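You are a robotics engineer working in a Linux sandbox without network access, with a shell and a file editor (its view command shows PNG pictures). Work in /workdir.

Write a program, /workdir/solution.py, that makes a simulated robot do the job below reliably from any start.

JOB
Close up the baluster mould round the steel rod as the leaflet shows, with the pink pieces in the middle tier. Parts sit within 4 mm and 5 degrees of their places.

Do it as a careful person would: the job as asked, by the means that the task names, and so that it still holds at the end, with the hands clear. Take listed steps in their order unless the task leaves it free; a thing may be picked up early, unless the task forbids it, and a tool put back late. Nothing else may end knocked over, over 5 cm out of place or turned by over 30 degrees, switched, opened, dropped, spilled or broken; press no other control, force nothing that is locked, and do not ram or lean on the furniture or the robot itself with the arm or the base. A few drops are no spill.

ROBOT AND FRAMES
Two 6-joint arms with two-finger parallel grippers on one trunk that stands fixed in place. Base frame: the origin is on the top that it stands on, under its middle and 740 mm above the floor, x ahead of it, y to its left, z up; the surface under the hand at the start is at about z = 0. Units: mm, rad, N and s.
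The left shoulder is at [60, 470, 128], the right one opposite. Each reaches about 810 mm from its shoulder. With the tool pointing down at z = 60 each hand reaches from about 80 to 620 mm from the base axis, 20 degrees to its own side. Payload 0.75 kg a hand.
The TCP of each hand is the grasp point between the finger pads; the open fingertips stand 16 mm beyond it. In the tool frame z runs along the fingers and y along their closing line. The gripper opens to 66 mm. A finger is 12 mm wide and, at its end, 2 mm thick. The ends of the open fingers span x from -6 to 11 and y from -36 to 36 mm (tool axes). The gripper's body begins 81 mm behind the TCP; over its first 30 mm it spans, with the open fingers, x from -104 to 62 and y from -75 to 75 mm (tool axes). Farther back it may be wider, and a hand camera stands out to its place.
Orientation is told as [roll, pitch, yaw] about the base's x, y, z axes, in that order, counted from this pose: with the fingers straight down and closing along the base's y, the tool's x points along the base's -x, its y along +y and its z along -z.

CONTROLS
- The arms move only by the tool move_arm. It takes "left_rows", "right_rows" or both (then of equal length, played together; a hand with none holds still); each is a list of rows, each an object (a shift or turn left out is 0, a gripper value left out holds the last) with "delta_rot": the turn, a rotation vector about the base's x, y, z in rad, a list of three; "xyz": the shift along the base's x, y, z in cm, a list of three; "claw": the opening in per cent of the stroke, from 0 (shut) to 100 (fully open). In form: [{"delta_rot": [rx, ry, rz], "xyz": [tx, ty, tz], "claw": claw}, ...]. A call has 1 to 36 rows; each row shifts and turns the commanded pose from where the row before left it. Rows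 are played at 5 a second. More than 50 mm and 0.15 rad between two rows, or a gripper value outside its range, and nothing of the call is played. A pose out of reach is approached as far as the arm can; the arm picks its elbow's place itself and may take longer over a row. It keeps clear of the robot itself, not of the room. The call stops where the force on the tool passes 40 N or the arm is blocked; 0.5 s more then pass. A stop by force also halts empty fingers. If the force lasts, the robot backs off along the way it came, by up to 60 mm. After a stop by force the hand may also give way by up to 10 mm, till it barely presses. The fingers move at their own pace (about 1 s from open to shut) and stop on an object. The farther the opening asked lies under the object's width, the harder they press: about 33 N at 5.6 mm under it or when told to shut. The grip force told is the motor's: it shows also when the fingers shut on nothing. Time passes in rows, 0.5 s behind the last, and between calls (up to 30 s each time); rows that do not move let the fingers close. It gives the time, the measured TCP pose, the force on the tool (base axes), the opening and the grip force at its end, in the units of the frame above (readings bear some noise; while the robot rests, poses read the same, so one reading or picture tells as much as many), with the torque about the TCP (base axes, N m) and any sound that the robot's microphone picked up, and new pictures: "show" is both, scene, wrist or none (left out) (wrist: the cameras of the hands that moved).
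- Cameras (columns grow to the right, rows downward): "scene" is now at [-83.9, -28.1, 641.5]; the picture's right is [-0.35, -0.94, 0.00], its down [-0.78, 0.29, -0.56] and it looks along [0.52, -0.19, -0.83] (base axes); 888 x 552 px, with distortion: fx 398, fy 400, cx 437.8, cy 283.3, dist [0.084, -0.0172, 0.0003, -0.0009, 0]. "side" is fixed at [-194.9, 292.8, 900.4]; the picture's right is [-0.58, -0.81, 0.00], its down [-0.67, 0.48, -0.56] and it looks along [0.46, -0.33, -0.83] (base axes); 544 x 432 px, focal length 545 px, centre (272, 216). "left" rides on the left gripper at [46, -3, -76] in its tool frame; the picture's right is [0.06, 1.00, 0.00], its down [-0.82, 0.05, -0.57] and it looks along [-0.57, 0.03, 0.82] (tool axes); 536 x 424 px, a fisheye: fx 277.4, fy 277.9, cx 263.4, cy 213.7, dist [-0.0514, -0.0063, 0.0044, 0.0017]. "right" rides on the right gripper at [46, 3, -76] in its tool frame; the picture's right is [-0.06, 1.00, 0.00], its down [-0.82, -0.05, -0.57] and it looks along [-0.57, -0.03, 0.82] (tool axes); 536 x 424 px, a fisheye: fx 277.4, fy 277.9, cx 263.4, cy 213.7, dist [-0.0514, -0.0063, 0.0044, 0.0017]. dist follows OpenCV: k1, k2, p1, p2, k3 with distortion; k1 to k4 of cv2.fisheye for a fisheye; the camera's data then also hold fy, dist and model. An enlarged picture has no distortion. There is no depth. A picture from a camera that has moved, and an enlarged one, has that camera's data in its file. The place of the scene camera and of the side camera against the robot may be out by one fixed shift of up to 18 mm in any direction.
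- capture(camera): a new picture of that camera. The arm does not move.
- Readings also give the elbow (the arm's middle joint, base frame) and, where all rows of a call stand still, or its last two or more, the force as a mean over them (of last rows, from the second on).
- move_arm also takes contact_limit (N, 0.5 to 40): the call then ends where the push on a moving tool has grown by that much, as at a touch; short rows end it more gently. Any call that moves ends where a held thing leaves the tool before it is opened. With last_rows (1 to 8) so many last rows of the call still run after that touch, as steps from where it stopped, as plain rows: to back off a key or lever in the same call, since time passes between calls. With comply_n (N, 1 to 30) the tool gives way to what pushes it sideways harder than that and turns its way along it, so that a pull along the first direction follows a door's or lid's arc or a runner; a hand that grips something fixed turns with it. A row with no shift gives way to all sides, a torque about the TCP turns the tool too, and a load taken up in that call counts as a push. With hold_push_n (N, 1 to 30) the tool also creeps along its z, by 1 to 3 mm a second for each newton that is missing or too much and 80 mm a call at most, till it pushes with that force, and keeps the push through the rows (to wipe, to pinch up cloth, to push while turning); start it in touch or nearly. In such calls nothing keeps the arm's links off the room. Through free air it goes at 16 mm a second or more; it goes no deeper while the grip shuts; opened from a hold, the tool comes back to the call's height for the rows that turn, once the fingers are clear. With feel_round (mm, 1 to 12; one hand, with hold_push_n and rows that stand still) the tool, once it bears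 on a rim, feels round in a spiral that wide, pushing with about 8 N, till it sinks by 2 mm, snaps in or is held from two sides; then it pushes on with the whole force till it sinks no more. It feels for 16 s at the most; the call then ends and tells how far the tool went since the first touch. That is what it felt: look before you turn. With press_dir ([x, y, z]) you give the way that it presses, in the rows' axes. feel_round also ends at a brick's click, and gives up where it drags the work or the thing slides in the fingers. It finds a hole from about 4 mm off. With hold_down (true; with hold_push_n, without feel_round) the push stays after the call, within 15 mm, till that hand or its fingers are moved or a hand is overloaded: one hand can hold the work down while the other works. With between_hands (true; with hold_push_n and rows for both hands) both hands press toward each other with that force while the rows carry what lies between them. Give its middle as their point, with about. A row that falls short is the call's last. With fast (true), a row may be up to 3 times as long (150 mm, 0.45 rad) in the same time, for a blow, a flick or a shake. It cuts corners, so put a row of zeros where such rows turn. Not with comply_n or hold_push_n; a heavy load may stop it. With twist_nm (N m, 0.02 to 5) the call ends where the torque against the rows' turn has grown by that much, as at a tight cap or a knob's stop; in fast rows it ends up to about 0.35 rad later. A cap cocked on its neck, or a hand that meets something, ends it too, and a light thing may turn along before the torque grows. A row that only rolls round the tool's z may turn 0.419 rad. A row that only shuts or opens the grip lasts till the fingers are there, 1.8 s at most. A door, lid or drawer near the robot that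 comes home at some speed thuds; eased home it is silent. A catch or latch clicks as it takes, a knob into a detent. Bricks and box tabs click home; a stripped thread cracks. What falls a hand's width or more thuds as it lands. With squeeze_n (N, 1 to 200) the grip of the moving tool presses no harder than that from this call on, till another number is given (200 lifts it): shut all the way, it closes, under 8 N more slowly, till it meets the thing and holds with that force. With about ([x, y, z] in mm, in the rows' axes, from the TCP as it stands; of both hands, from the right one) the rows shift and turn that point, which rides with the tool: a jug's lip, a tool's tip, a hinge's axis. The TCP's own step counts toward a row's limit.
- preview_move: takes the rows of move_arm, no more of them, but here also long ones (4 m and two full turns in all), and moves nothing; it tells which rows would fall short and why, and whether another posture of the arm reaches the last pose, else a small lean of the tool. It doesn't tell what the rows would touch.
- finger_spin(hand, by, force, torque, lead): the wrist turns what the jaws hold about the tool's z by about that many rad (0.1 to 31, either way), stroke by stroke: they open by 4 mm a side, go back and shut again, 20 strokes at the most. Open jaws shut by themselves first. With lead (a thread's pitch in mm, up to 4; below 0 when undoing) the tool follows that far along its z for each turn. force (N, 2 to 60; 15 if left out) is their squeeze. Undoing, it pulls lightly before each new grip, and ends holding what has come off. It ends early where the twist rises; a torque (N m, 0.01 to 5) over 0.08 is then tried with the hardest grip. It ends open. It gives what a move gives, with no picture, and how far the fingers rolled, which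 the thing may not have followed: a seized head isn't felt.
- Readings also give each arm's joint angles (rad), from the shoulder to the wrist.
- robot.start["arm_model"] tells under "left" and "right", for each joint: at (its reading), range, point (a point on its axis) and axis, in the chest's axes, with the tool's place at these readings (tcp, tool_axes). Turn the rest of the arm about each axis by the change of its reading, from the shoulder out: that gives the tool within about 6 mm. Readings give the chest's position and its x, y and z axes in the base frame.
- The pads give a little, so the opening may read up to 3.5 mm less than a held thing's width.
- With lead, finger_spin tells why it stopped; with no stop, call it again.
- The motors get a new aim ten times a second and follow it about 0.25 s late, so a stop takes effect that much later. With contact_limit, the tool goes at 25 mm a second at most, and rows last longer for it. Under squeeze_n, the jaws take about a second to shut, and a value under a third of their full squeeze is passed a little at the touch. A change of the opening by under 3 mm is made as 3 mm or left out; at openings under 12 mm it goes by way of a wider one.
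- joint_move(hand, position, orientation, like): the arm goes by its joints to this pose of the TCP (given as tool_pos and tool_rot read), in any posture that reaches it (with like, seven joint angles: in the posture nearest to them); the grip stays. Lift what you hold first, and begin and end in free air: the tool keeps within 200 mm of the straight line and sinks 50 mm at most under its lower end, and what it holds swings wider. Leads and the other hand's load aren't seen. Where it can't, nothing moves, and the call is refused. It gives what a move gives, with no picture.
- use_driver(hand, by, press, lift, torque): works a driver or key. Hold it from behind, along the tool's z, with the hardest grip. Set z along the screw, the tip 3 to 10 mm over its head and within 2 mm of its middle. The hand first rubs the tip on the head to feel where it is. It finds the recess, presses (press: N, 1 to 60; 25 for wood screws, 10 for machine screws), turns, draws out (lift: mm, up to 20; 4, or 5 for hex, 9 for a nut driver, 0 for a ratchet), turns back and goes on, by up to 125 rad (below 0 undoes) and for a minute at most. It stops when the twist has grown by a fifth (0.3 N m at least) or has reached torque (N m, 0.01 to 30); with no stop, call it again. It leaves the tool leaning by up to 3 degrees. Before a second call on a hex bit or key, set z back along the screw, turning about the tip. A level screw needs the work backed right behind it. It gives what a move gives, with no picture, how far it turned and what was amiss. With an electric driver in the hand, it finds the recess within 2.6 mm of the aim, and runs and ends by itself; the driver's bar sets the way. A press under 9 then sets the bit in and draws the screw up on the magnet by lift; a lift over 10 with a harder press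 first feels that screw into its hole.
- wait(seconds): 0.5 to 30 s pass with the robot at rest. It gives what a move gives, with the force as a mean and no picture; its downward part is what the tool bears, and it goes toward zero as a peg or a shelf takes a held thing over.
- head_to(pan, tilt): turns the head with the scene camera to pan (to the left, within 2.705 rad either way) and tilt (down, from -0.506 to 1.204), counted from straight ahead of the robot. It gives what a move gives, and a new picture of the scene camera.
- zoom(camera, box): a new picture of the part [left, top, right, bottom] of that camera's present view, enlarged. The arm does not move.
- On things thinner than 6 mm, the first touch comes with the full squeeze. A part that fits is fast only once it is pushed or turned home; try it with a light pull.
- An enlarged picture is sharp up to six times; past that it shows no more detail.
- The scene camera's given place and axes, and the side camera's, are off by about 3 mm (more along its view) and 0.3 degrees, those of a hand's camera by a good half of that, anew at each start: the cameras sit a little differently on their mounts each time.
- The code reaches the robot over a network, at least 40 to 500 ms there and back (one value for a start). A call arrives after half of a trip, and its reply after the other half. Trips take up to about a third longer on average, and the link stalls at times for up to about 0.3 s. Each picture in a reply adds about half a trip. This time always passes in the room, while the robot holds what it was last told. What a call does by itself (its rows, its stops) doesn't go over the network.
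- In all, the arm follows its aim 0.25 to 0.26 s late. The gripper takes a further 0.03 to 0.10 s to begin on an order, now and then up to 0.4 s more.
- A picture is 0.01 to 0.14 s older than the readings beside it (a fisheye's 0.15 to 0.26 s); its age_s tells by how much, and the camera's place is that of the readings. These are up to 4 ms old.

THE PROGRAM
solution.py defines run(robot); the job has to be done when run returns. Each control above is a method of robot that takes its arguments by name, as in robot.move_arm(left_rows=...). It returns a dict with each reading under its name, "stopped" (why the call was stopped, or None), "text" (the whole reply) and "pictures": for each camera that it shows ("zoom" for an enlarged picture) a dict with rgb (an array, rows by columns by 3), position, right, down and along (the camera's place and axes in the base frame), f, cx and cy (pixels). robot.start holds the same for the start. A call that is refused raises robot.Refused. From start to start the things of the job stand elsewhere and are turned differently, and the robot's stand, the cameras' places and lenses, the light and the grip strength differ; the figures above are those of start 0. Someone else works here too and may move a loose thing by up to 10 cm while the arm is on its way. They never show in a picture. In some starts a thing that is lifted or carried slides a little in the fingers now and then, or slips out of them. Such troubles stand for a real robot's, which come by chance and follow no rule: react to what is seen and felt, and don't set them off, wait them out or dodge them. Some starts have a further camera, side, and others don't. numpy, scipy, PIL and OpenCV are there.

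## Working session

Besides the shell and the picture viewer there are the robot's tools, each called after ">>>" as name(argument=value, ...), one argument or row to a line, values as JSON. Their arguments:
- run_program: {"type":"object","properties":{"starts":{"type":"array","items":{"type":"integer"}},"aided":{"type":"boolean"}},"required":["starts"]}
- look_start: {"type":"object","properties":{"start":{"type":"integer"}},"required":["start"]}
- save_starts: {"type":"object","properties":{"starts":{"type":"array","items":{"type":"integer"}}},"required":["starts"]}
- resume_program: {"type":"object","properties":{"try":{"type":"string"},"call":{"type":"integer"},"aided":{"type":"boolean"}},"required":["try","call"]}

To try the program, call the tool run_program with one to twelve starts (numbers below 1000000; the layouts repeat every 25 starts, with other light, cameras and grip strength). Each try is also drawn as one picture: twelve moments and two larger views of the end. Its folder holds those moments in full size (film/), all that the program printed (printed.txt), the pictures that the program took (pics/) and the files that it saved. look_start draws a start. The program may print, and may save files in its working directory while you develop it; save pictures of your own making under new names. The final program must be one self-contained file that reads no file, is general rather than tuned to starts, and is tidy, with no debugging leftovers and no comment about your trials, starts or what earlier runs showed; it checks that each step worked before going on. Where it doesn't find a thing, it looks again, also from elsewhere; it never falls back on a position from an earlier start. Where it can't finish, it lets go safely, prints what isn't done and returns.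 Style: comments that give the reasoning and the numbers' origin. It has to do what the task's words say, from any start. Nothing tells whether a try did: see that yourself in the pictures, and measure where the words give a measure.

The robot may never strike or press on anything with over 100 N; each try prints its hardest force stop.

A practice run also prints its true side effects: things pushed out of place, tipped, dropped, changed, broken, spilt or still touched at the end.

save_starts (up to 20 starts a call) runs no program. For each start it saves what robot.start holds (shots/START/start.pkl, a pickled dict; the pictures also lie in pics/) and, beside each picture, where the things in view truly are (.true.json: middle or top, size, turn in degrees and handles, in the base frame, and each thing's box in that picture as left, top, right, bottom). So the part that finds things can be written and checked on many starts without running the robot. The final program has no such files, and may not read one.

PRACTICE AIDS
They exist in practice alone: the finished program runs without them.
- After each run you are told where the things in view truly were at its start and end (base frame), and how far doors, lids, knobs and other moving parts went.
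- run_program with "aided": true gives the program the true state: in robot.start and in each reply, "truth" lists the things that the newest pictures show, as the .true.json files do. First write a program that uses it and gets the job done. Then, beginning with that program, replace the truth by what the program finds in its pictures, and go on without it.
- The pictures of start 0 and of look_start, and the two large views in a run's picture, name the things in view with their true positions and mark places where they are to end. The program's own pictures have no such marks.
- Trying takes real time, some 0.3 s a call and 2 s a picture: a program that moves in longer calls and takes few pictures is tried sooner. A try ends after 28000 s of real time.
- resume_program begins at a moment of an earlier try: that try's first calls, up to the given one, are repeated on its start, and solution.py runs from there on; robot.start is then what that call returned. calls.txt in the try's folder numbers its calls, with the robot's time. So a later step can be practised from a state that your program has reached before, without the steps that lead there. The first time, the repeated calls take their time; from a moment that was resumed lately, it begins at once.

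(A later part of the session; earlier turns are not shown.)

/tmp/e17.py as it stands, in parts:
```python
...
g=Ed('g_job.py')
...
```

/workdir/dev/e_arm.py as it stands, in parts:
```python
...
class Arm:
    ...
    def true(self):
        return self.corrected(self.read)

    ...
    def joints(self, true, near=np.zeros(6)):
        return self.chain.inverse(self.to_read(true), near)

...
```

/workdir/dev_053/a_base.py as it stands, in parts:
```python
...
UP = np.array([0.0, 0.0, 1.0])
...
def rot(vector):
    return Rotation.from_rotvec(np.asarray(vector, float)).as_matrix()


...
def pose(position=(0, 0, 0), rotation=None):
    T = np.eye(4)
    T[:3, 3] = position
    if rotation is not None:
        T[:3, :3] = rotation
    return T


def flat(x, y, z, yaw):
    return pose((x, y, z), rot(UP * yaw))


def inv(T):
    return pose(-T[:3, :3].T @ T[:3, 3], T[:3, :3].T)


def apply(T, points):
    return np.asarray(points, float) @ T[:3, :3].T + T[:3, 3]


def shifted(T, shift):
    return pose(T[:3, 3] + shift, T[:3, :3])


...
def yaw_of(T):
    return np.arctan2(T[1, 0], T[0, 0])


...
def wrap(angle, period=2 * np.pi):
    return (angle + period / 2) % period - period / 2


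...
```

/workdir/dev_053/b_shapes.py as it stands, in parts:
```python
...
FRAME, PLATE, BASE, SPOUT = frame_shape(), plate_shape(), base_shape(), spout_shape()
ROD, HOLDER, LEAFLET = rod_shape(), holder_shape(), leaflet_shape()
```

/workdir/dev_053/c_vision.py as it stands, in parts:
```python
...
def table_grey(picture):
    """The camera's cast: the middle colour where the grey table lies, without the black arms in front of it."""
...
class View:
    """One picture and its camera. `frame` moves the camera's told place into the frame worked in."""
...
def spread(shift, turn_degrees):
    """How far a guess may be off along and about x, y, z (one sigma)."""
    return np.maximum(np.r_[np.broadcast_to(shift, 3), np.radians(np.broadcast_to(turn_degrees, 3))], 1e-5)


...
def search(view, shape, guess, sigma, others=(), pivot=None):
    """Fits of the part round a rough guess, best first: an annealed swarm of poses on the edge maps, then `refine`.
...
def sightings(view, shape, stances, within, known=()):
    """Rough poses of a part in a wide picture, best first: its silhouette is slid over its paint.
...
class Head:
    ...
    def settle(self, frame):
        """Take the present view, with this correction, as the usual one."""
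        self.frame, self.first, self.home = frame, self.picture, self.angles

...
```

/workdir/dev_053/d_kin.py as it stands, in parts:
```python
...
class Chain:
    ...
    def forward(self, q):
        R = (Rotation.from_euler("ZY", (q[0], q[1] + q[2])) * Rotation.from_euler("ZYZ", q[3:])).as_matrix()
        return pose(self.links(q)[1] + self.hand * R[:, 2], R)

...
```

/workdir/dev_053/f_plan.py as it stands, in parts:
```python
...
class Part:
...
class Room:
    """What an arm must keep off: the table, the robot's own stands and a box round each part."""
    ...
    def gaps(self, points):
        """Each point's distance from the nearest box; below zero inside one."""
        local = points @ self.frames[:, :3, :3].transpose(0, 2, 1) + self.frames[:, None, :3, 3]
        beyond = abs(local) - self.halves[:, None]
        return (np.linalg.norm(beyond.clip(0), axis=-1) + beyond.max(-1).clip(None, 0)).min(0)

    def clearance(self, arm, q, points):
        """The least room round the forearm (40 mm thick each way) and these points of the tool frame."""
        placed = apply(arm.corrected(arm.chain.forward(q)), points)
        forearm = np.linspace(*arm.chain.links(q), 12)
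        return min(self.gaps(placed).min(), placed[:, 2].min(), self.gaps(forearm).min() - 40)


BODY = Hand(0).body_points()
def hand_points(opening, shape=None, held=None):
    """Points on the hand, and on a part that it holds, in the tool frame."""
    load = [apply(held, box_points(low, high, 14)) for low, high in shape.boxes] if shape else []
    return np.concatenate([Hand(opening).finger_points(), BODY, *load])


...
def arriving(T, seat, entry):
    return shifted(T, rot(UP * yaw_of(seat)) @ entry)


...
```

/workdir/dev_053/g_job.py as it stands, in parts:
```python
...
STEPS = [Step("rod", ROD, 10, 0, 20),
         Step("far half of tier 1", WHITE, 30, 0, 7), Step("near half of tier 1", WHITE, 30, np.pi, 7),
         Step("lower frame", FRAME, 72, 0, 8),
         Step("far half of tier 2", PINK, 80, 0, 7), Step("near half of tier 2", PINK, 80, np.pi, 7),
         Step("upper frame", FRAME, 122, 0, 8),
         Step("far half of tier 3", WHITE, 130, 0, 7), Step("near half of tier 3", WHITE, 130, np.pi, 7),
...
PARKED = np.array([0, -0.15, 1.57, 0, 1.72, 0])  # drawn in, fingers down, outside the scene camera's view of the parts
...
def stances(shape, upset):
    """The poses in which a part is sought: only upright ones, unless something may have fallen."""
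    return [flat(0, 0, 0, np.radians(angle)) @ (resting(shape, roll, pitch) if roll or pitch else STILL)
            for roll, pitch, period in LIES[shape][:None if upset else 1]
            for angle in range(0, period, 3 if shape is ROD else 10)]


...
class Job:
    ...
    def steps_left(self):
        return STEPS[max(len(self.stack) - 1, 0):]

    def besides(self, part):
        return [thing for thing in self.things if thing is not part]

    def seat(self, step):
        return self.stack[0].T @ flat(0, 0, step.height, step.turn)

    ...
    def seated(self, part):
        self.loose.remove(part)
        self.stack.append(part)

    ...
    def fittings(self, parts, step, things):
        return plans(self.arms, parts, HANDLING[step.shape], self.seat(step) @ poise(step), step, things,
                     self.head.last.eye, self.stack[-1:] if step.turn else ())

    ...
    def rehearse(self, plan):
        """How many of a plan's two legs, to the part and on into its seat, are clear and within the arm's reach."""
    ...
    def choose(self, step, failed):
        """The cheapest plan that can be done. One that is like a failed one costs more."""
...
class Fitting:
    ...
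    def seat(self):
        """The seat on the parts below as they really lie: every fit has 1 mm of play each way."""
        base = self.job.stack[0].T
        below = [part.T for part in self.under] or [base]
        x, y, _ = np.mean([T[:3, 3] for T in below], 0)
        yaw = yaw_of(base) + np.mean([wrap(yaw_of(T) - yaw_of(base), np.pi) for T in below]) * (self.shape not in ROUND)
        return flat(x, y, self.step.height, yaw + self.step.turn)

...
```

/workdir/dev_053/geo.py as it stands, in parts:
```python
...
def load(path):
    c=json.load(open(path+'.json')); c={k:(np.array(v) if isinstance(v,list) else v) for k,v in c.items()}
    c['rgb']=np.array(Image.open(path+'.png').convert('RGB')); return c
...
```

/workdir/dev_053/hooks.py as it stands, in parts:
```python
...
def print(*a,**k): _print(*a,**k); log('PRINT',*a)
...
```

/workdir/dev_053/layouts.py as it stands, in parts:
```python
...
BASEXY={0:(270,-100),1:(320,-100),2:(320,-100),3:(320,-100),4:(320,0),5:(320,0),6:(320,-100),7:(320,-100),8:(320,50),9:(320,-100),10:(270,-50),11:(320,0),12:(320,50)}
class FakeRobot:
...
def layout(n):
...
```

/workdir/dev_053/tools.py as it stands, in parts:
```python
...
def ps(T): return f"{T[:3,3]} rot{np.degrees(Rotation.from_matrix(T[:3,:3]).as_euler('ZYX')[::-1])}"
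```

```bash
cd /workdir; cat dev/e_arm.py; cat dev/tools.py
```

```text
class Setback(Exception):
    """Something went wrong that a fresh look and another try may mend."""


def claw(gap):
    return float(np.clip(gap / 0.66, 0, 100))


def rows_through(poses):
    steps = [between(a, b) for a, b in zip(poses, poses[1:])]
    return [{"xyz": (step[:3] / 10).tolist(), "delta_rot": step[3:].tolist()} for step in steps]


def sag(q):
    """What shoulder and elbow must be led by (rad) to bear the arm's weight; a fit to commands and readings."""
    upper, fore = np.sin(q[1]), np.sin(q[1] + q[2])
    return np.array([0, -14 * upper - 9 * fore, -8 * fore, 0, 0, 0]) * 1e-3


class Friction:
    """How far each joint trails its command beyond its sag: `middle` plus or minus `half`, by the way it last slid.

    Both drift with posture and load, so a small Kalman filter per joint follows them.
    """

    HALF = np.array([2.5, 15, 6, 1.5, 2, 1]) * 1e-3  # rad, from slow steps to and fro
    NOISE = np.array([1.5, 2, 2.2, 3, 2.5, 3.5]) * 1e-3

    def __init__(self):
        self.state = np.c_[np.zeros(6), self.HALF]
        self.doubt = np.array([np.diag([0.008, 0.35 * h]) ** 2 for h in self.HALF])

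    def lead(self, way):
        return self.state[:, 0] + way * self.state[:, 1]

    def unsettle(self, middle, half=0.0):
        self.doubt[:, 0, 0] += np.square(middle)
        self.doubt[:, 1, 1] += np.square(half * self.HALF)

    def learn(self, way, lag, travel):
        self.unsettle(0.0008 + 0.02 * np.minimum(travel, 0.3), 0.04 + 0.5 * np.minimum(travel, 0.3))
        for j in np.flatnonzero(way):
            h = np.array([1.0, way[j]])
            gain = self.doubt[j] @ h / (h @ self.doubt[j] @ h + self.NOISE[j] ** 2)
            self.state[j] += gain * np.clip(lag[j] - h @ self.state[j], -0.025, 0.025)  # more is an obstacle
            self.doubt[j] -= np.outer(gain, h @ self.doubt[j])
        self.state[:, 1] = np.clip(self.state[:, 1], 0.2 * self.HALF, 2.2 * self.HALF)


class Arm:
    """One arm. `read` is the tool's pose by the motors, `true` the same corrected by the last pictures."""

    def __init__(self, robot, side):
        self.robot, self.side = robot, side
        self.chain = Chain(robot.start, side)
        self.friction = Friction()
        self.load = None  # the part in the fingers
        self.held, self.width = np.eye(4), 0  # its pose in the tool frame, and the opening when it was gripped
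        self.error = np.zeros(6)
        self.note(robot.start)
        self.command = self.chain.forward(self.q + sag(self.q))
        self.picture = robot.start["pictures"][side]
        self.grey = table_grey(self.picture)

    def note(self, reply):
        turn = Rotation.from_euler("xyz", reply[self.side + "_tool_rot"]).as_matrix()
        self.read = pose(reply[self.side + "_tool_pos"], turn @ FINGERS_DOWN)
        self.q = self.chain.inverse(self.read)
        self.opening = reply[self.side + "_opening"]
        self.reply = reply

    @property
    def true(self):
        return self.corrected(self.read)

    def corrected(self, read):
        return nudged(read, self.error, read[:3, 3])

    def to_read(self, true):
        return nudged(true, -self.error, true[:3, 3])

    def is_at(self, true):
        self.error = between(self.read, true)

    def play(self, commands, gap=None):
        """Send the commanded joint angles as rows; a step too long for one row is split."""
        poses = [self.command]
        for goal in map(self.chain.forward, commands):
            last, step = poses[-1], between(poses[-1], goal)
            count = int(max(norm(step[:3]) / 48, norm(step[3:]) / 0.145)) + 1
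            poses += [blend(last, goal, (k + 1) / count) for k in range(count)]
        for at in range(0, len(poses) - 1, 36):
            rows = rows_through(poses[at:at + 37])
            if gap is not None:
                rows[0]["claw"] = claw(gap)
            self.send(rows, poses[at + len(rows)])

    def can_follow(self, postures):
        """Ask the robot, which also knows where the arm would meet its own body."""
        legs = zip([self.q] + postures, postures)
        path = np.concatenate([np.linspace(a, b, 36 // len(postures) + 1)[1:] for a, b in legs])
        rows = rows_through([self.command] + [self.chain.forward(q) for q in path])
        try:
            return "fall short" not in self.robot.preview_move(**{self.side + "_rows": rows})["text"]
        except self.robot.Refused:  # over two full turns in all
            return False

    def send(self, rows, command, **options):
        """One call, whose rows end at `command`. A stop, a row out of reach or a lost part ends what was planned."""
        reply = self.robot.move_arm(**{self.side + "_rows": rows}, **options)
        self.note(reply)
        self.command = command
        short = "out of reach" in reply["text"]
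        if reply["stopped"] or short:  # the robot then counts on from where the arm is
            self.command = self.read if reply["stopped"] else self.chain.forward(self.led(self.q, 0))
        if self.load:
            self.load.T = self.true @ self.held
            if self.opening < 0.7 * self.width:
                self.load = None
                raise Setback("it left the fingers")
        if reply["stopped"] or short:
            raise Setback(reply["stopped"] or f"the {self.side} arm can't reach there")
        return reply

    def led(self, q, way):
        return q + sag(q) + self.friction.lead(way)

    def follow(self, path, gap=None, learn=True):
        """Go through the joint angles of `path`, leading each joint by its sag and friction."""
        began, last, way, commands = self.q, self.q, np.zeros(6), []
        for q in path:
            moving = abs(q - last) > 0.0005
            way = np.where(moving, np.sign(q - last), way)
            last = np.where(moving, q, last)
            commands.append(self.led(q, way))
        peak = commands[-1]
        # A joint left at the edge of its friction band creeps on; nearer the middle it stays put.
        self.play(commands + [peak, peak, self.led(path[-1], 0.3 * way)], gap)
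        if learn:
            self.friction.learn(way, peak - sag(self.q) - self.q, abs(self.q - began))

    def joints(self, true, near=np.zeros(6)):
        return self.chain.inverse(self.to_read(true), near)

    def line(self, true, pace):
        """Joint angles along the straight way to a pose, `pace` mm a row."""
        start, path = self.true, [self.q]
        step = between(start, true)
        count = int(max(norm(step[:3]), 250 * norm(step[3:])) / pace) + 1
        for k in range(count):
            path.append(self.joints(blend(start, true, (k + 1) / count), path[-1]))
        if min(map(self.chain.slack, path[1:])) < min(self.chain.slack(self.q), 0) - 0.02:
            raise Setback(f"the {self.side} arm can't reach there")
        return path[1:]

    def sweep(self, postures, gap=None):
        """Go by the joints through `postures`: 28 mm or 0.13 rad a row, with a pause that keeps each corner."""
        path = [self.q]
        for q in postures:
            step = between(self.chain.forward(path[-1]), self.chain.forward(q))
            count = int(max(norm(step[:3]) / 28, abs(q - path[-1]).max() / 0.13, abs(q - path[-1])[0] / 0.07)) + 1
            path += list(np.linspace(path[-1], q, count + 1)[1:]) + [q]
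        self.follow(path[1:], gap)
        if abs(self.q - postures[-1]).max() > 0.15:
            raise Setback(f"the {self.side} arm fell short of its goal")

    def miss(self, true, point=(0, 0, 16)):
        """How far a point of the tool frame (mm) and the tool's turn (degrees) are from a pose."""
        return norm(apply(true, point) - apply(self.true, point)), np.degrees(norm(between(self.true, true)[3:]))

    def move(self, true, within=2.0, pace=20, point=(0, 0, 16), tries=3):
        """Go straight to a pose, and correct till the readings have `point` that near its goal."""
        for _ in range(tries):
            self.follow(self.line(true, pace))
            shift, turn = self.miss(true, point)
            if shift > (35 if self.load else 25):  # friction leaves up to 15 mm, and a load at full reach 12 mm more
                raise Setback(f"something holds the {self.side} arm back")
            # Friction reads as up to 11 N upward; with more, the hand stands on something and mustn't press on.
            if (shift < within and turn < 0.3 + 0.3 * within) or self.reply[self.side + "_ft_force"][2] > 13:
                return

    def wriggle(self, true, sway, point):
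        """Go to a pose while `point` circles twice, up to `sway` mm wide. At 1.6 s a circle the arm keeps up."""
        share = np.arange(1, 19) / 18
        angle = 4.5 * np.pi * share
        circle = sway * np.minimum(1, 5 * np.minimum(share, 1 - share)) * np.array([np.cos(angle), np.sin(angle)])
        path = self.q + np.minimum(1, 1.8 * share)[:, None] * (self.joints(true, self.q) - self.q)
        self.follow(path + circle.T @ self.chain.swaying(self.q, point), learn=False)

    def grip(self, gap):
        self.send([{"claw": claw(gap)}, {}], self.command, squeeze_n=200)  # 200 lifts any limit

    def take(self, plan):
        """Shut the fingers on a part. The opening tells whether they have it as planned."""
        self.grip(0)
        shut = self.opening
        if not plan.way.width[0] < shut < plan.way.width[1]:
            self.grip(plan.way.gap)
            raise Setback(f"the fingers shut to {shut} mm on the {plan.part.name}")
        self.load, self.held, self.width = plan.part, inv(self.true) @ plan.part.T, shut
        aside = (self.held @ plan.grasp)[1, 3]  # the pads centre it, to within the 1.5 mm that their camera is off
        self.held[1, 3] -= aside - np.clip(aside, -1.5, 1.5)
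        self.friction.unsettle(0.004)

    def let_go(self, wider=9, softly=False):
        """First the spring is taken out of the joints, and `softly` also out of the pads, so that nothing jumps."""
        self.play([self.led(self.q, 0)] * 2)
        self.load = None
        if softly:
            self.send([{}] * 8, self.command, squeeze_n=2)
        self.grip(self.opening + wider)
        self.friction.unsettle(0.004)

    def sink(self):
        """Straight down till the load touches something: the last resort before letting go."""
        with suppress(Setback):
            drop = -self.load.bottom - 10
            path = [shifted(self.command, UP * z) for z in np.linspace(0, drop, 31)]
            self.send(rows_through(path), path[-1], contact_limit=12)

    def draw_back(self):
        self.move(self.true @ pose((0, 0, -50)), 8, pace=6, tries=1)

    def bodies(self, hand=None, opening=None):
        """The hand at this pose and its forearm, as things that hide others."""
        if hand is None:
            hand, opening = self.true, self.opening
        elbow, wrist = self.chain.links(self.joints(hand))
        turn = Rotation.align_vectors([elbow - wrist], [UP])[0].as_matrix()
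        return [(Hand(opening), hand), (Forearm, pose(wrist, turn))]

    def view(self, picture):
        return View(picture, self.true @ inv(self.read), self.grey)

    @property
    def last(self):
        return self.view(self.picture)

    def look(self):
        self.picture = self.send([{}], self.command, show="wrist")["pictures"][self.side]
        return self.last

    def close(self, *bodies):
        return self.view(enlarged(self.robot, self.side, self.last, bodies))


import sys,json,glob,time
from PIL import Image
for f in sorted(glob.glob('/workdir/dev/[a-z]_*.py')): exec(compile(open(f).read(),f,'exec'))
np.set_printoptions(precision=2,suppress=True,linewidth=200)
def load(path):
    c=json.load(open(path+'.json')); c={k:(np.array(v) if isinstance(v,list) else v) for k,v in c.items()}
    c['rgb']=np.array(Image.open(path+'.png').convert('RGB')); return c
def draw(view,items,others=(),k=1,gamma=1.0):
    im=(255*(view.rgb/255.)**gamma).astype(np.uint8)
    im=cv2.resize(im,None,fx=k,fy=k,interpolation=cv2.INTER_CUBIC)
    for shape,T in items:
        e=Edges(view,shape,T,[o for o in list(others)+list(items) if o[1] is not T],apply(T,shape.middle))
        if not len(e.pixels): continue
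        off,st=e.peaks(4); ok=(st*np.exp(-.5*off**2)).max(1)>0.4
        for p,o in zip(e.pixels,ok): cv2.circle(im,tuple(np.round(((p+.5)*k-.5)*16).astype(int)),16,(0,255,0) if o else (255,0,0),-1,cv2.LINE_AA,4)
    return im
def sheet(ims,path,cols=2,scale=1):
    h=max(i.shape[0] for i in ims); w=max(i.shape[1] for i in ims); rows=(len(ims)+cols-1)//cols
    o=np.zeros((h*rows,w*cols,3),np.uint8)
    for k,i in enumerate(ims): o[h*(k//cols):h*(k//cols)+i.shape[0],w*(k%cols):w*(k%cols)+i.shape[1]]=i
    if scale!=1: o=cv2.resize(o,None,fx=scale,fy=scale,interpolation=cv2.INTER_AREA)
    Image.fromarray(o).save(path)
def ps(T): return f"{T[:3,3]} rot{np.degrees(Rotation.from_matrix(T[:3,:3]).as_euler('ZYX')[::-1])}"
```

```bash
cd /workdir; python3 - <<'E'
import json
d=json.load(open('shots/254/pics/000_scene.true.json'))
d=d if isinstance(d,list) else d.get('things',d)
for t in d: print(t)
E
cat dev/d_kin.py | head -120; grep -n "def plate_shape" -A22 dev/b_shapes.py; grep -n "^class Shape" -A45 dev/b_shapes.py
```

```text
{'name': 'steel rod', 'centre': [482.0, 307.0, 101.0], 'size': [8.0, 8.0, 190.0], 'yaw': -88.0, 'tilt': 0, 'foot_top_z': [6.0, 196.0], 'box': [212, 97, 260, 174]}
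{'name': 'white mould piece', 'centre': [157.0, 144.0, 25.0], 'size': [100.0, 44.0, 50.0], 'yaw': -93.0, 'tilt': 0, 'foot_top_z': [0.0, 50.0], 'box': [302, 307, 372, 345]}
{'name': 'white mould piece', 'centre': [413.0, 364.0, 25.0], 'size': [100.0, 44.0, 50.0], 'yaw': 89.0, 'tilt': 0, 'foot_top_z': [0.0, 50.0], 'box': [186, 186, 256, 224]}
{'name': 'blue frame', 'centre': [275.0, -183.0, 8.0], 'size': [164.0, 102.0, 15.0], 'yaw': -15.0, 'tilt': 0, 'foot_top_z': [0.0, 15.0], 'box': [492, 216, 554, 298]}
{'name': 'pink mould piece', 'centre': [234.0, 323.0, 25.0], 'size': [100.0, 44.0, 50.0], 'yaw': -101.0, 'tilt': 0, 'foot_top_z': [0.0, 50.0], 'box': [190, 271, 269, 312]}
{'name': 'pink mould piece', 'centre': [467.0, 159.0, 25.0], 'size': [100.0, 44.0, 50.0], 'yaw': 101.0, 'tilt': 0, 'foot_top_z': [0.0, 50.0], 'box': [307, 156, 365, 199]}
{'name': 'blue frame', 'centre': [249.0, -396.0, 8.0], 'size': [164.0, 102.0, 15.0], 'yaw': -161.0, 'tilt': 0, 'foot_top_z': [0.0, 15.0], 'box': [601, 219, 694, 301]}
{'name': 'white mould piece', 'centre': [289.0, 187.0, 25.0], 'size': [100.0, 44.0, 50.0], 'yaw': -78.0, 'tilt': 0, 'foot_top_z': [0.0, 50.0], 'box': [283, 235, 349, 281]}
{'name': 'white mould piece', 'centre': [322.0, 360.0, 25.0], 'size': [100.0, 44.0, 50.0], 'yaw': 79.0, 'tilt': 0, 'foot_top_z': [0.0, 50.0], 'box': [177, 227, 253, 266]}
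{'name': 'green top plate', 'centre': [466.0, -203.0, 10.0], 'size': [164.0, 102.0, 20.0], 'yaw': -93.0, 'tilt': 0, 'foot_top_z': [0.0, 20.0], 'box': [476, 150, 560, 197]}
{'name': 'pouring spout', 'centre': [473.0, -2.0, 19.0], 'size': [52.0, 52.0, 38.0], 'yaw': -168.0, 'tilt': 0, 'foot_top_z': [0.0, 38.0], 'box': [404, 157, 431, 186]}
{'name': 'rod holder', 'centre': [482.0, 307.0, 18.0], 'size': [60.0, 60.0, 36.0], 'yaw': -88.0, 'tilt': 0, 'foot_top_z': [0.0, 36.0], 'box': [239, 159, 281, 198]}
{'name': 'leaflet', 'centre': [646.0, 63.0, 133.0], 'size': [420.0, 193.0, 265.0], 'yaw': -93.0, 'tilt': 0, 'foot_top_z': [0.0, 265.0], 'box': [244, -4, 489, 156]}
# ----------------------------------------------------------------------------- arms
FINGERS_DOWN = np.diag([-1.0, 1.0, -1.0])


class Chain:
    """An arm's kinematics: waist, shoulder, elbow and a wrist whose three axes meet. Sizes from robot.start.

    All angles are zero with the arm straight up; the wrist is kept bent the way it is at the start.
    """

    def __init__(self, start, side):
        model = start["arm_model"][side]
        chest = pose(start["chest position"], np.array(start["chest axes"]).T)
        live = np.linalg.norm(model["axis"], axis=1) > 0.5  # the third of the seven joints is a dummy
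        _, self.shoulder, elbow, _, wrist, _ = apply(chest, np.array(model["point"])[live])
        tool = chest @ pose(model["tcp"], Rotation.from_matrix(np.array(model["tool_axes"]).T).as_matrix())
        self.upper, self.fore, self.hand = norm(elbow - self.shoulder), norm(wrist - elbow), norm(tool[:3, 3] - wrist)
        zero = (self.inverse(tool) - np.array(model["at"])[live]) * [0, 1, 1, 0, 1, 0]
        self.limits = np.array(model["range"])[live] + zero[:, None]

    def links(self, q):
        """The elbow's and the wrist's places."""
        out = np.array([np.cos(q[0]), np.sin(q[0]), 0])
        elbow = self.shoulder + self.upper * (out * np.sin(q[1]) + UP * np.cos(q[1]))
        return elbow, elbow + self.fore * (out * np.sin(q[1] + q[2]) + UP * np.cos(q[1] + q[2]))

    def forward(self, q):
        R = (Rotation.from_euler("ZY", (q[0], q[1] + q[2])) * Rotation.from_euler("ZYZ", q[3:])).as_matrix()
        return pose(self.links(q)[1] + self.hand * R[:, 2], R)

    def inverse(self, T, near=np.zeros(6)):
        """Joint angles for a pose, within half a turn of `near`. Too far a pose gives the stretched arm."""
        to_wrist = T[:3, 3] - self.hand * T[:3, 2] - self.shoulder
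        cosine = (to_wrist @ to_wrist - self.upper ** 2 - self.fore ** 2) / (2 * self.upper * self.fore)
        bend = np.arccos(np.clip(cosine, -1, 1))
        lean = (np.arctan2(radius_of(to_wrist), to_wrist[2])
                - np.arctan2(self.fore * np.sin(bend), self.upper + self.fore * np.cos(bend)))
        heading = np.arctan2(to_wrist[1], to_wrist[0])
        W = Rotation.from_euler("ZY", (heading, lean + bend)).as_matrix().T @ T[:3, :3]
        wrist = np.arctan2(W[1, 2], W[0, 2]), np.arccos(np.clip(W[2, 2], -1, 1)), np.arctan2(W[2, 1], -W[2, 0])
        return near + wrap(np.r_[heading, lean, bend, wrist] - near)

    def swaying(self, q, point):
        """Joint steps that shift a point of the tool frame by 1 mm along x and y, with little turn or lift.

        Shoulder and elbow are left out: their friction swallows small steps.
        """
        nimble = np.eye(6)[[0, 3, 4, 5]]
        here, *there = (self.forward(q + 1e-4 * step) @ pose(point) for step in [0, *nimble])
        motion = np.array([between(here, T) for T in there]).T / 1e-4 * np.array([1, 1, 0.15, 20, 20, 60])[:, None]
        return np.linalg.pinv(motion)[:, :2].T @ nimble

    def slack(self, q):
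        """How far (rad) a posture is from a joint's stop, a straight elbow or wrist, or the wrist over the waist.

        Near the last three, small steps of the tool take large steps of the joints.
        """
        over_waist = radius_of(self.links(q)[1] - self.shoulder) / 200 - 0.4
        stops = min((q - self.limits[:, 0]).min(), (self.limits[:, 1] - q).min())
        return min(stops, q[2] - 0.25, q[4] - 0.15, over_waist)


129:def plate_shape(a=56.75, b=50.74, L=81.8, w=10.85, H=19.43, hole=15.85, recess=8.7):
130-    def solid(P):
131-        body = (in_box(P, a, b, 0, H) | in_box(P, L, w, 0, H)) & (radius_of(P) > hole)
132-        return body & ~in_box(P, 47, 41, -1, recess)
133-
134-    lines = prism(lugged_outline(a, b, L, w), 0, H) + [ring(hole, H), ring(hole, recess)]
135-    return Shape("green", lines, solid, boxes=lugged_boxes(a, b, L, w, H))
136-
137-
138-def base_shape(a=65.77, b=59.78, low=8.2, H=36.8, pa=47.02, pb=40.93, floor=30, hole=4.4):
139-    def solid(P):
140-        return in_box(P, a, b, 0, H) & ~in_box(P, pa, pb, floor, H + 1)
141-
142-    lines = prism(oblong(a, b), low, H) + prism(oblong(pa, pb), floor, H) + [ring(hole, floor)]
143-    foot_plate = ((-a - 20, -b - 20, 0), (a + 20, b + 20, low))
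144-    return Shape("yellow", lines, solid, boxes=[((-a, -b, 0), (a, b, H)), foot_plate])
145-
146-
147-def spout_shape(top=26, H=38, foot=23, neck=10, inner=22.9, bore=12.3, ledge=12.1, plug=15):
148-    def solid(P):
149-        r, z = radius_of(P), P[..., 2]
150-        outer = np.where(z > neck, foot + (top - foot) * (z - neck) / (H - neck), plug)
151-        return (z > 0) & (z < H) & (r < outer) & (r > np.where(z > ledge, outer - (top - inner), bore))
39:class Shape:
40-    """A part as the cameras see it: points on its sharp edges and a test for what is solid.
41-
42-    `cones` lists round walls as (r_low, z_low, r_high, z_high): their outline depends on the view.
43-    """
44-
45-    def __init__(self, colour, lines, solid, cones=(), pitch=2.5, boxes=None):
46-        self.colour, self.solid, self.cones = colour, solid, cones
47-        points, tangents = [], []
48-        for line in lines:
49-            line = np.asarray(line, float)
50-            steps = np.diff(line, axis=0)
51-            run = np.r_[0, np.cumsum(np.linalg.norm(steps, axis=1))]
52-            count = max(1, int(run[-1] / pitch))
53-            at = (np.arange(count) + 0.5) * run[-1] / count
54-            points.append(np.stack([np.interp(at, run, line[:, k]) for k in range(3)], 1))
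55-            tangents.append(steps[np.searchsorted(run, at) - 1])
56-        self.points = np.concatenate(points)
57-        self.tangents = np.concatenate(tangents)
58-        self.tangents /= np.linalg.norm(self.tangents, axis=1, keepdims=True)
59-        self.low, self.high = self.points.min(0), self.points.max(0)
60-        self.middle = (self.low + self.high) / 2
61-        self.reach = np.linalg.norm(self.points - self.middle, axis=1).max()
62-        grid = lattice(self.low + 0.5, self.high - 0.5, 3.5)
63-        self.filling = grid[solid(grid)]
64-        self.boxes = boxes or [(self.low, self.high)]
65-
66-    def edges(self, eye):
67-        """Edge points and their directions for a camera at `eye`, all in the part's frame."""
68-        points, tangents = [self.points], [self.tangents]
69-        for r0, z0, r1, z1 in self.cones:
70-            # A ray grazes a cone where the wall's normal is square to it.
71-            grazing = (r0 + (r1 - r0) / (z1 - z0) * (eye[2] - z0)) / max(radius_of(eye), 1e-6)
72-            if abs(grazing) < 1:
73-                for side in (1, -1):
74-                    angle = np.arctan2(eye[1], eye[0]) + side * np.arccos(grazing)
75-                    out = np.array([np.cos(angle), np.sin(angle), 0])
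76-                    low, run = out * r0 + UP * z0, out * (r1 - r0) + UP * (z1 - z0)
77-                    share = np.arange(1, norm(run), 2.0) / norm(run)
78-                    points.append(low + share[:, None] * run)
79-                    tangents.append(np.tile(run / norm(run), (len(share), 1)))
80-        return np.concatenate(points), np.concatenate(tangents)
81-
82-
83-# The sizes below are the parts' own, from fitting their edges to enlarged pictures. a and b are half the length
84-# and width, H the height; sa, sb and h size a spigot, pa and pb the pocket for it, L and w a lug, ch a chamfer.
```

```bash
cd /workdir; grep -n "^class Head" -A75 dev/c_vision.py; grep -n "^class View" -A40 dev/c_vision.py; grep -n "^def lugged_boxes" -A6 dev/b_shapes.py; grep -n "^def box_points" -A8 dev/*.py
```

```text
342:class Head:
343-    """The scene camera. `frame` takes out the error of its told place, once the base has been seen."""
344-
345-    def __init__(self, robot):
346-        self.robot, self.frame = robot, np.eye(4)
347-        self.picture = self.first = robot.start["pictures"]["scene"]
348-        self.home = self.angles = tuple(robot.start["head pan, tilt"])
349-        self.grey = table_grey(self.picture)
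350-
351-    @property
352-    def last(self):
353-        return View(self.picture, self.frame, self.grey)
354-
355-    def wide(self, angles):
356-        """Take a new picture with the head at this pan and tilt."""
357-        if angles == self.angles:
358-            reply = self.robot.capture(camera="scene")
359-        else:
360-            reply = self.robot.head_to(pan=float(angles[0]), tilt=float(angles[1]))
361-        self.picture, self.angles = reply["pictures"]["scene"], angles
362-
363-    def settle(self, frame):
364-        """Take the present view, with this correction, as the usual one."""
365-        self.frame, self.first, self.home = frame, self.picture, self.angles
366-
367-    def face(self, part):
368-        """Have a part in view, if possible with the head as it was when `frame` was measured."""
369-        view, angles = View(self.first, self.frame), self.home
370-        if view.shows(view.project(apply(part.T, part.shape.points))).mean() < 0.8:
371-            toward = part.middle - view.eye
372-            angles = (np.arctan2(toward[1], toward[0]), min(np.arctan2(-toward[2], radius_of(toward)), 1.2))
373-        if angles != self.angles:
374-            self.wide(angles)
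375-
376-    def close(self, *bodies):
377-        return View(enlarged(self.robot, "scene", self.last, bodies), self.frame, self.grey)
378-
379-
25:class View:
26-    """One picture and its camera. `frame` moves the camera's told place into the frame worked in."""
27-
28-    def __init__(self, picture, frame=np.eye(4), grey=(96, 88, 84)):
29-        axes = np.stack([picture[k] for k in ("right", "down", "along")], 1)
30-        self.T = frame @ pose(picture["position"], Rotation.from_matrix(axes).as_matrix())
31-        self.focal = np.array([picture["f"], picture.get("fy", picture["f"])])
32-        self.centre = np.array([picture["cx"], picture["cy"]]) - 0.5  # pixel centres count from 0
33-        self.dist = np.asarray(picture.get("dist", np.zeros(5)), float)
34-        self.fisheye = picture.get("model") == "fisheye"
35-        self.rgb = np.ascontiguousarray(picture["rgb"][..., :3])
36-        self.size = np.array(self.rgb.shape[1::-1])
37-        self.smooth = cv2.GaussianBlur(self.rgb.astype(np.float32), (0, 0), 0.8)
38-        self.hsv = cv2.cvtColor(self.smooth / np.float32(grey), cv2.COLOR_RGB2HSV)
39-        self.hsv[..., 0] = (self.hsv[..., 0] + 60) % 360 - 60
40-        self.gaps = {}
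41-
42-    @property
43-    def eye(self):
44-        return self.T[:3, 3]
45-
46-    def moved(self, move):
47-        view = copy.copy(self)
48-        view.T = move @ self.T
49-        return view
50-
51-    def paint(self, colour):
52-        low, high = np.array(PAINTS[colour], float).T
53-        return cv2.inRange(self.hsv, low, high) > 0
54-
55-    def edge_gaps(self, colour):
56-        """For each of 8 directions, every pixel's distance from the nearest such edge that borders this paint."""
57-        if colour not in self.gaps:
58-            dx, dy = (cv2.Sobel(self.smooth, cv2.CV_32F, *d) for d in ((1, 0), (0, 1)))
59-            channel = (dx * dx + dy * dy).argmax(-1)[..., None]
60-            dx, dy = (np.take_along_axis(d, channel, -1)[..., 0] for d in (dx, dy))
61-            edges = cv2.Canny(dx.astype(np.int16), dy.astype(np.int16), 12, 24, L2gradient=True) > 0
62-            painted = cv2.morphologyEx(self.paint(colour).astype(np.uint8), cv2.MORPH_OPEN, np.ones((2, 2)))
63-            edges &= cv2.dilate(painted, np.ones((9, 9))) > 0
64-            angle = np.arctan2(dy, dx)
65-            kinds = [edges & (abs(wrap(angle - k * np.pi / 8, np.pi)) < 0.35) for k in range(8)]
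117:def lugged_boxes(a, b, L, w, H):
118-    return [((-a, -b, 0), (a, b, H)), ((-L, -w, 0), (L, w, H))]
119-
120-
121-def frame_shape(a=56.74, b=50.75, L=81.75, w=10.8, H=14.4, pa=46.97, pb=40.93):
122-    def solid(P):
123-        return (in_box(P, a, b, 0, H) | in_box(P, L, w, 0, H)) & ~in_box(P, pa, pb, -1, H + 1)
dev/b_shapes.py:34:def box_points(low, high, pitch):
dev/b_shapes.py-35-    grid = lattice(low, high, pitch)
dev/b_shapes.py-36-    return grid[np.any((grid == low) | (grid == high), 1)]
dev/b_shapes.py-37-
dev/b_shapes.py-38-
dev/b_shapes.py-39-class Shape:
dev/b_shapes.py-40-    """A part as the cameras see it: points on its sharp edges and a test for what is solid.
dev/b_shapes.py-41-
dev/b_shapes.py-42-    `cones` lists round walls as (r_low, z_low, r_high, z_high): their outline depends on the view.
```

```bash
cd /workdir; cat > /tmp/r254.py <<'E'
exec(open('/workdir/dev/tools.py').read())
import pickle
start=pickle.load(open('shots/254/start.pkl','rb'))
class R:
    Refused=Exception
    def preview_move(s,**k): return {'text':''}
r=R(); r.start=start
job=Job(r); P='runs/053_start254/pics/'
v=View(load(P+'004_scene'),grey=job.head.grey)
T=next(iter(sightings(v,BASE,stances(BASE,False),on_table)))[1]
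z=View(load(P+'005_zoom'),grey=job.head.grey)
f=search(z,BASE,T,spread(10,(1,1,6)),[])[0]; T=f.T
frame=flat(T[0,3],T[1,3],0,yaw_of(T))@inv(T)
base=flat(T[0,3],T[1,3],0,wrap(yaw_of(T),np.pi)%-np.pi); print('base',ps(base),f.support)
job.head.picture=load(P+'004_scene'); job.head.settle(frame)
job.stack=[Part('base',BASE,base)]
for s in STEPS[:-1]: job.stack.append(Part(s.name,s.shape,job.seat(s)))
v=job.head.last
leans=[flat(0,0,0,np.radians(a))@pose(rotation=rot([-0.47,0,0])) for a in range(-120,-59,5)]
job.others=[Part('leaflet',LEAFLET,T) for _,T in sightings(v,LEAFLET,leans,on_table)[:1]]
job.others.append(Part('holder',HOLDER,flat(482,307,0,np.radians(-88))))
sp=sightings(v,SPOUT,stances(SPOUT,False),on_table)[0][1]; print('spout',ps(sp),'leaflet',ps(job.others[0].T))
job.loose=[Part('spout',SPOUT,sp)]
for a in job.arms: a.q=PARKED.copy(); a.read=a.chain.forward(a.q)
E
cat > /tmp/r254b.py <<'E'
exec(open('/tmp/r254.py').read())
opts=sorted(job.fittings(job.loose,STEPS[-1],job.things),key=lambda p:p.cost)
room=Room(job.besides(job.loose[0]))
print(len(opts))
for p in opts[:14]:
    a=p.arm; h=p.start@p.grasp
    cl=[room.clearance(a,a.joints(h@pose((0,0,-d))),BODY) for d in (75,55,32,0)]
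    H=h@pose((0,0,-75)); pts=apply(H,BODY); g=room.gaps(pts)
    print(a.side,f'{p.cost:.2f} lean{np.degrees(np.arccos(-p.grasp[2,2])):.0f}','u' if p.grasp[2,0]>0 else 'd',np.round(cl),'cam',apply(H,np.array([46,-3,-76.])),'along',H[:3,:3]@[-0.57,0.03,0.82],BODY[g.argmin()],job.rehearse(p))
E
python3 /tmp/r254b.py
```

```text
base [332.91 -12.17   0.  ] rot[  0.     0.   -90.31] 0.9079329225443847
spout [487.22 -13.96   0.  ] rot[0. 0. 0.] leaflet [534.06  74.39  -0.  ] rot[ -26.93    0.   -105.  ]
4
left 12.44 lean20 d [-2. -0.  6.  9.] cam [435.7   69.27 161.2 ] along [ 0.43 -0.69 -0.58] [ 24. -75. -87.] 2
left 12.45 lean20 u [-2. -0.  6.  9.] cam [484.12  -2.6  192.66] along [-0.15  0.21 -0.97] [-24.  75. -87.] 2
left 12.93 lean30 u [-7. -3. -3.  8.] cam [469.86  22.1  187.63] along [-0.07  0.06 -1.  ] [ -12.   75. -100.] 2
left 12.95 lean30 d [-7. -3. -3.  8.] cam [424.82  88.1  141.63] along [ 0.48 -0.77 -0.43] [  12.  -75. -100.] 2
```

```bash
cd /workdir; ls shots | sort -n | tr '\n' ' '; ls dev /tmp/*.py; grep -l "true.json" /tmp/*.py dev/*.py
```

```text
0 1 2 3 4 5 6 7 8 9 10 11 12 13 14 15 16 17 18 19 20 21 22 23 24 100 101 102 103 104 105 106 107 108 109 110 111 112 113 114 115 116 117 118 119 120 121 122 123 124 125 126 127 128 129 130 131 132 133 134 135 136 137 138 139 140 141 142 143 144 145 146 147 148 149 150 151 152 153 154 155 156 157 158 159 160 161 162 163 164 165 166 167 168 169 170 171 172 173 174 175 176 177 178 179 180 181 182 183 184 185 186 187 254 /tmp/a.py
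/tmp/b.py
/tmp/c.py
/tmp/cfg.py
/tmp/d.py
/tmp/e.py
/tmp/e1.py
/tmp/e10.py
/tmp/e11.py
/tmp/e12.py
/tmp/e13.py
/tmp/e14.py
/tmp/e15.py
/tmp/e16.py
/tmp/e17.py
/tmp/e2.py
/tmp/e3.py
/tmp/e4.py
/tmp/e5.py
/tmp/e6.py
/tmp/e7.py
/tmp/e8.py
/tmp/e9.py
/tmp/ed.py
/tmp/f1.py
/tmp/g.py
/tmp/g1.py
/tmp/g2.py
/tmp/g3.py
/tmp/g4.py
/tmp/g5.py
/tmp/id.py
/tmp/l.py
/tmp/m.py
/tmp/m2.py
/tmp/p1.py
/tmp/p2.py
/tmp/r1.py
/tmp/r2.py
/tmp/r254.py
/tmp/r254b.py
/tmp/r3.py
/tmp/rod.py
/tmp/rod2.py
/tmp/s1.py
/tmp/s2.py
/tmp/s3.py
/tmp/s4.py
/tmp/s5.py
/tmp/s6.py
/tmp/s7.py
/tmp/s8.py
/tmp/v1.py
/tmp/v2.py

dev:
a_base.py
b_shapes.py
c_vision.py
d_kin.py
e_arm.py
ed.txt
f_plan.py
g_job.py
geo.py
grey.txt
hooks.py
idlib.txt
layouts.py
m1.py
m2.py
m3.py
m4.py
m5.py
m6.py
m7.py
m8.py
m9.py
p1.py
replay.txt
sig.py
t1.py
t2.py
t3.py
t4.py
t5.py
t6.py
t7.py
t8.py
t9.py
t_plan.txt
tools.py
x1.py
x2.py
x3.py
x4.py
dev/layouts.py
dev/m7.py
dev/m8.py
```

```bash
cd /workdir; cat dev/layouts.py | head -50; echo ------; cat dev/t_plan.txt | head -60; echo -----; cat dev/p1.py | head -60
```

```text
import pickle
BASEXY={0:(270,-100),1:(320,-100),2:(320,-100),3:(320,-100),4:(320,0),5:(320,0),6:(320,-100),7:(320,-100),8:(320,50),9:(320,-100),10:(270,-50),11:(320,0),12:(320,50)}
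class FakeRobot:
    def __init__(s,n): s.start=pickle.load(open(f'/workdir/shots/{n}/start.pkl','rb'))
def layout(n):
    parts=[]
    for x in json.load(open(f'/workdir/shots/{n}/pics/000_scene.true.json'))['things']:
        S={'white':WHITE,'pink':PINK,'blue':FRAME,'green':PLATE,'pouring':SPOUT,'steel':ROD,'rod':HOLDER,'leaflet':LEAFLET}.get(x['name'].split()[0])
        if S is None: continue
        T=flat(*x['centre'][:2],x['foot_top_z'][0],np.radians(x['yaw']))
        if S in(WHITE,PINK): T=T@pose((0,-22,0))
        if S is LEAFLET: T=T@pose((0,-96,0),rot([-.47,0,0]))
        parts.append(Part(x['name'],S,T))
    parts.append(Part('base',BASE,flat(*BASEXY[n],0,-np.pi/2)))
    return parts
------
exec(open('/workdir/dev/tools.py').read()); exec(open('/workdir/dev/layouts.py').read())
def desc(p):
    G=p.start@p.grasp; lean=np.degrees(np.arccos(-G[2,2])); up=G[2,0]>0
    return f"{'' if p.step else 'SH'}{p.arm.side[0]}{lean:.0f}{'u' if up else 'd'}:{p.cost:.1f}"
def mkjob(n):
    things=layout(n); r=FakeRobot(n); job=Job(r)
    for a in job.arms: a.q=PARKED.copy(); a.can_follow=lambda p:True
    job.stack=[things[-1]]; job.others=[t for t in things if t.shape in(HOLDER,LEAFLET)]; job.loose=[t for t in things[:-1] if t not in job.others]
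    return job
if __name__=='__main__':
  for n in map(int,sys.argv[1:]):
    job=mkjob(n); out=[]; t0=time.time()
    for st in STEPS:
        try: P=job.choose(st,[]); out.append(desc(P)); p=P.part
        except Setback as e: out.append('NONE'); p=[p for p in job.loose if p.shape is st.shape][0]
        p.T=job.seat(st); job.seated(p)
    print(n,round(time.time()-t0),' '.join(out))
-----


def run(robot):
    job=Job(robot); job.survey(); checkpoint(job)
    arm=job.arms[0]
    part=min((p for p in job.loose if p.shape is PINK),key=lambda p:radius_of(p.middle-arm.chain.shoulder))
    _print(ps(part.T))
    room=Room(job.besides(part)); way=HANDLING[PINK]; seen=set()
    def ask(qs):
        legs=zip([arm.q]+qs,qs)
        path=np.concatenate([np.linspace(a,b,36//len(qs)+1)[1:] for a,b in legs])
        return job.head.robot.preview_move(left_rows=rows_through([arm.command]+[arm.chain.forward(q) for q in path]))['text']
    for (grasp,c),nm in zip(way.grasps,[(s,l,u) for s in(1,-1) for l in(4,12,20,28,36,44) for u in 'ud']):
        H=part.T@grasp
        qs=[arm.joints(H@pose((0,0,-d))) for d in(130,75,32,0)]
        t=ask(qs)
        cr=crowding(room,arm,qs[-1],60,part)
        log(nm,np.round(qs[-1],2).tolist(),f'slack {min(map(arm.chain.slack,qs[1:])):.2f} crowd {cr:.1f}',t)
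```

```bash
cd /workdir; cat > /tmp/bases.py <<'E'
exec(open('/workdir/dev/tools.py').read())
out={}
for L in range(25):
    for n in [n for n in range(258,199,-1) if n%25==L]:
        rs=sorted(glob.glob(f'runs/*_start{n}/pics/004_scene.png'))
        if rs: break
    v=View(load(rs[0][:-4]),grey=table_grey(load(rs[0][:-13]+'000_scene')))
    T=sightings(v,BASE,stances(BASE,False),on_table)[0][1]
    out[L]=(int(round((T[0,3]-20)/50)*50+20),int(round(T[1,3]/50)*50)); print(L,n,ps(T),out[L])
open('/tmp/basexy.txt','w').write(repr(out))
E
python3 /tmp/bases.py
```

```text
Traceback (most recent call last):
  File "/tmp/bases.py", line 7, in <module>
    v=View(load(rs[0][:-4]),grey=table_grey(load(rs[0][:-13]+'000_scene')))
                ~~^^^
IndexError: list index out of range
```

```bash
cd /workdir; sed -i "s#for n in range(258,199,-1) if n%25==L#for n in range(258,-1,-1) if n%25==L#; s#rs=sorted(glob.glob(f'runs/\*_start{n}/pics/004_scene.png'))#rs=sorted(glob.glob(f'runs/*_start{n}/pics/00[3-6]_scene.png'))#" /tmp/bases.py; python3 /tmp/bases.py
```

```text
0 250 [ 259.48 -101.93    0.  ] rot[ 0.  0. 90.] (270, -100)
1 251 [324.98 -95.46   0.  ] rot[ 0.  0. 90.] (320, -100)
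2 252 [ 320.22 -111.98    0.  ] rot[ 0.  0. 90.] (320, -100)
3 253 [324.03 -91.9    0.  ] rot[ 0.  0. 90.] (320, -100)
4 254 [334.37 -10.08   0.  ] rot[ 0.  0. 90.] (320, 0)
5 255 [314.51  11.07   0.  ] rot[ 0.  0. 90.] (320, 0)
6 256 [310.63 -95.07   0.  ] rot[ 0.  0. 90.] (320, -100)
7 257 [305.23 -98.61   0.  ] rot[ 0.  0. 90.] (320, -100)
8 258 [330.52  46.62   0.  ] rot[ 0.  0. 90.] (320, 50)
9 234 [297.69 -99.73   0.  ] rot[ 0.  0. 90.] (320, -100)
10 235 [260.76 -40.38   0.  ] rot[ 0.  0. 90.] (270, -50)
11 236 [333.41  14.19   0.  ] rot[ 0.  0. 90.] (320, 0)
12 237 [328.97  42.9    0.  ] rot[ 0.  0. 90.] (320, 50)
13 238 [323.45 -36.49   0.  ] rot[ 0.  0. 90.] (320, -50)
14 239 [326.11 -90.07   0.  ] rot[ 0.  0. 90.] (320, -100)
15 240 [326.    12.84   0.  ] rot[ 0.  0. 90.] (320, 0)
16 241 [342.58  95.81   0.  ] rot[ 0.  0. 90.] (320, 100)
17 242 [325.53 -93.11   0.  ] rot[ 0.  0. 90.] (320, -100)
18 243 [319.83 -33.41   0.  ] rot[ 0.  0. 90.] (320, -50)
19 244 [306.53   0.63  -0.  ] rot[ 0.  0. 90.] (320, 0)
20 245 [329.7  107.04   0.  ] rot[ 0.  0. 90.] (320, 100)
21 246 [ 323.51 -115.81    0.  ] rot[ 0.  0. 90.] (320, -100)
22 247 [313.1  -99.14   0.  ] rot[ 0.  0. 90.] (320, -100)
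23 248 [321.19 -88.75  -0.  ] rot[ 0.  0. 90.] (320, -100)
24 249 [314.88 -90.67   0.  ] rot[ 0.  0. 90.] (320, -100)
```

```bash
cd /workdir; cat > /tmp/sim.py <<'E'
exec(open('/workdir/dev/tools.py').read()); exec(open('/workdir/dev/layouts.py').read())
BASEXY.update(eval(open('/tmp/basexy.txt').read()))
def mkjob(n):
    things=layout(n); r=FakeRobot(n); job=Job(r)
    for a in job.arms: a.q=PARKED.copy(); a.can_follow=lambda p:True
    job.stack=[things[-1]]; job.others=[t for t in things if t.shape in(HOLDER,LEAFLET)]; job.loose=[t for t in things[:-1] if t not in job.others]
    return job
def desc(job,p):
    a=p.arm; h=p.start@p.grasp; room=Room(job.besides(p.part)); put=p.seat@p.turn@p.grasp
    take=[room.clearance(a,a.joints(h@pose((0,0,-d))),hand_points(p.way.gap) if d>70 else BODY) for d in (75,32,0)]+[room.clearance(a,a.joints(shifted(h,UP*p.way.lift)),BODY)]
    putc=[room.clearance(a,a.joints(T),BODY) for T in (arriving(put,p.seat,p.entry),put,put@pose((0,0,-50)))]
    lean=np.degrees(np.arccos(-h[2,2]))
    s=f"{'' if p.step else 'SH:'+p.part.name[:5]+':'}{a.side[0]}{lean:.0f}{'u' if h[2,0]>0 else 'd'}:{p.cost:.1f}"
    if min(take)<20: s+=' T'+str([int(x) for x in take]).replace(' ','')
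    if min(putc)<14: s+=' P'+str([int(x) for x in putc]).replace(' ','')
    return s
def play(job):
    out=[]
    for _ in range(20):
        if not job.steps_left: break
        st=job.steps_left[0]
        try: P=job.choose(st,[]); out.append(desc(job,P)); p=P.part
        except Setback as e: out.append('NONE:'+st.name); p=[p for p in job.loose if p.shape is st.shape][0]; P=None
        if P and not P.step: p.T=P.seat@inv(P.way.rest)@(P.way.rest if P.way.lands is None else P.way.lands); continue
        p.T=job.seat(st); job.seated(p)
    return ' | '.join(out)
if __name__=='__main__' and len(sys.argv)>1 and sys.argv[1].isdigit():
  for n in map(int,sys.argv[1:]):
    t0=time.time(); s=play(mkjob(n)); print(n,round(time.time()-t0),s,flush=True)
E
export OMP_NUM_THREADS=1 OPENBLAS_NUM_THREADS=1; python3 /tmp/sim.py $(seq 0 2 24) > /tmp/s0.txt & python3 /tmp/sim.py $(seq 1 2 23) > /tmp/s1.txt; wait; cat /tmp/s0.txt /tmp/s1.txt | sort -n
```

```text
Traceback (most recent call last):
  File "/tmp/sim.py", line 29, in <module>
    t0=time.time(); s=play(mkjob(n)); print(n,round(time.time()-t0),s,flush=True)
                           ~~~~~^^^
  File "/tmp/sim.py", line 4, in mkjob
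    things=layout(n); r=FakeRobot(n); job=Job(r)
                                          ~~~^^^
  File "/workdir/dev/g_job.py", line 108, in __init__
    self.mishaps = (Setback, robot.Refused)
                             ^^^^^^^^^^^^^
AttributeError: 'FakeRobot' object has no attribute 'Refused'
Traceback (most recent call last):
  File "/tmp/sim.py", line 29, in <module>
    t0=time.time(); s=play(mkjob(n)); print(n,round(time.time()-t0),s,flush=True)
                           ~~~~~^^^
  File "/tmp/sim.py", line 4, in mkjob
    things=layout(n); r=FakeRobot(n); job=Job(r)
                                          ~~~^^^
  File "/workdir/dev/g_job.py", line 108, in __init__
    self.mishaps = (Setback, robot.Refused)
                             ^^^^^^^^^^^^^
AttributeError: 'FakeRobot' object has no attribute 'Refused'
```

```bash
cd /workdir; sed -i 's/^class FakeRobot:/class FakeRobot:\n    class Refused(Exception): pass/' dev/layouts.py
export OMP_NUM_THREADS=1 OPENBLAS_NUM_THREADS=1; python3 /tmp/sim.py $(seq 0 2 24) > /tmp/s0.txt & python3 /tmp/sim.py $(seq 1 2 23) > /tmp/s1.txt; wait; cat /tmp/s0.txt /tmp/s1.txt | sort -n
```

```text
Still running in the background as job /tmp/bash_jobs.1000/d595486b5f5e (pid 18091).
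```

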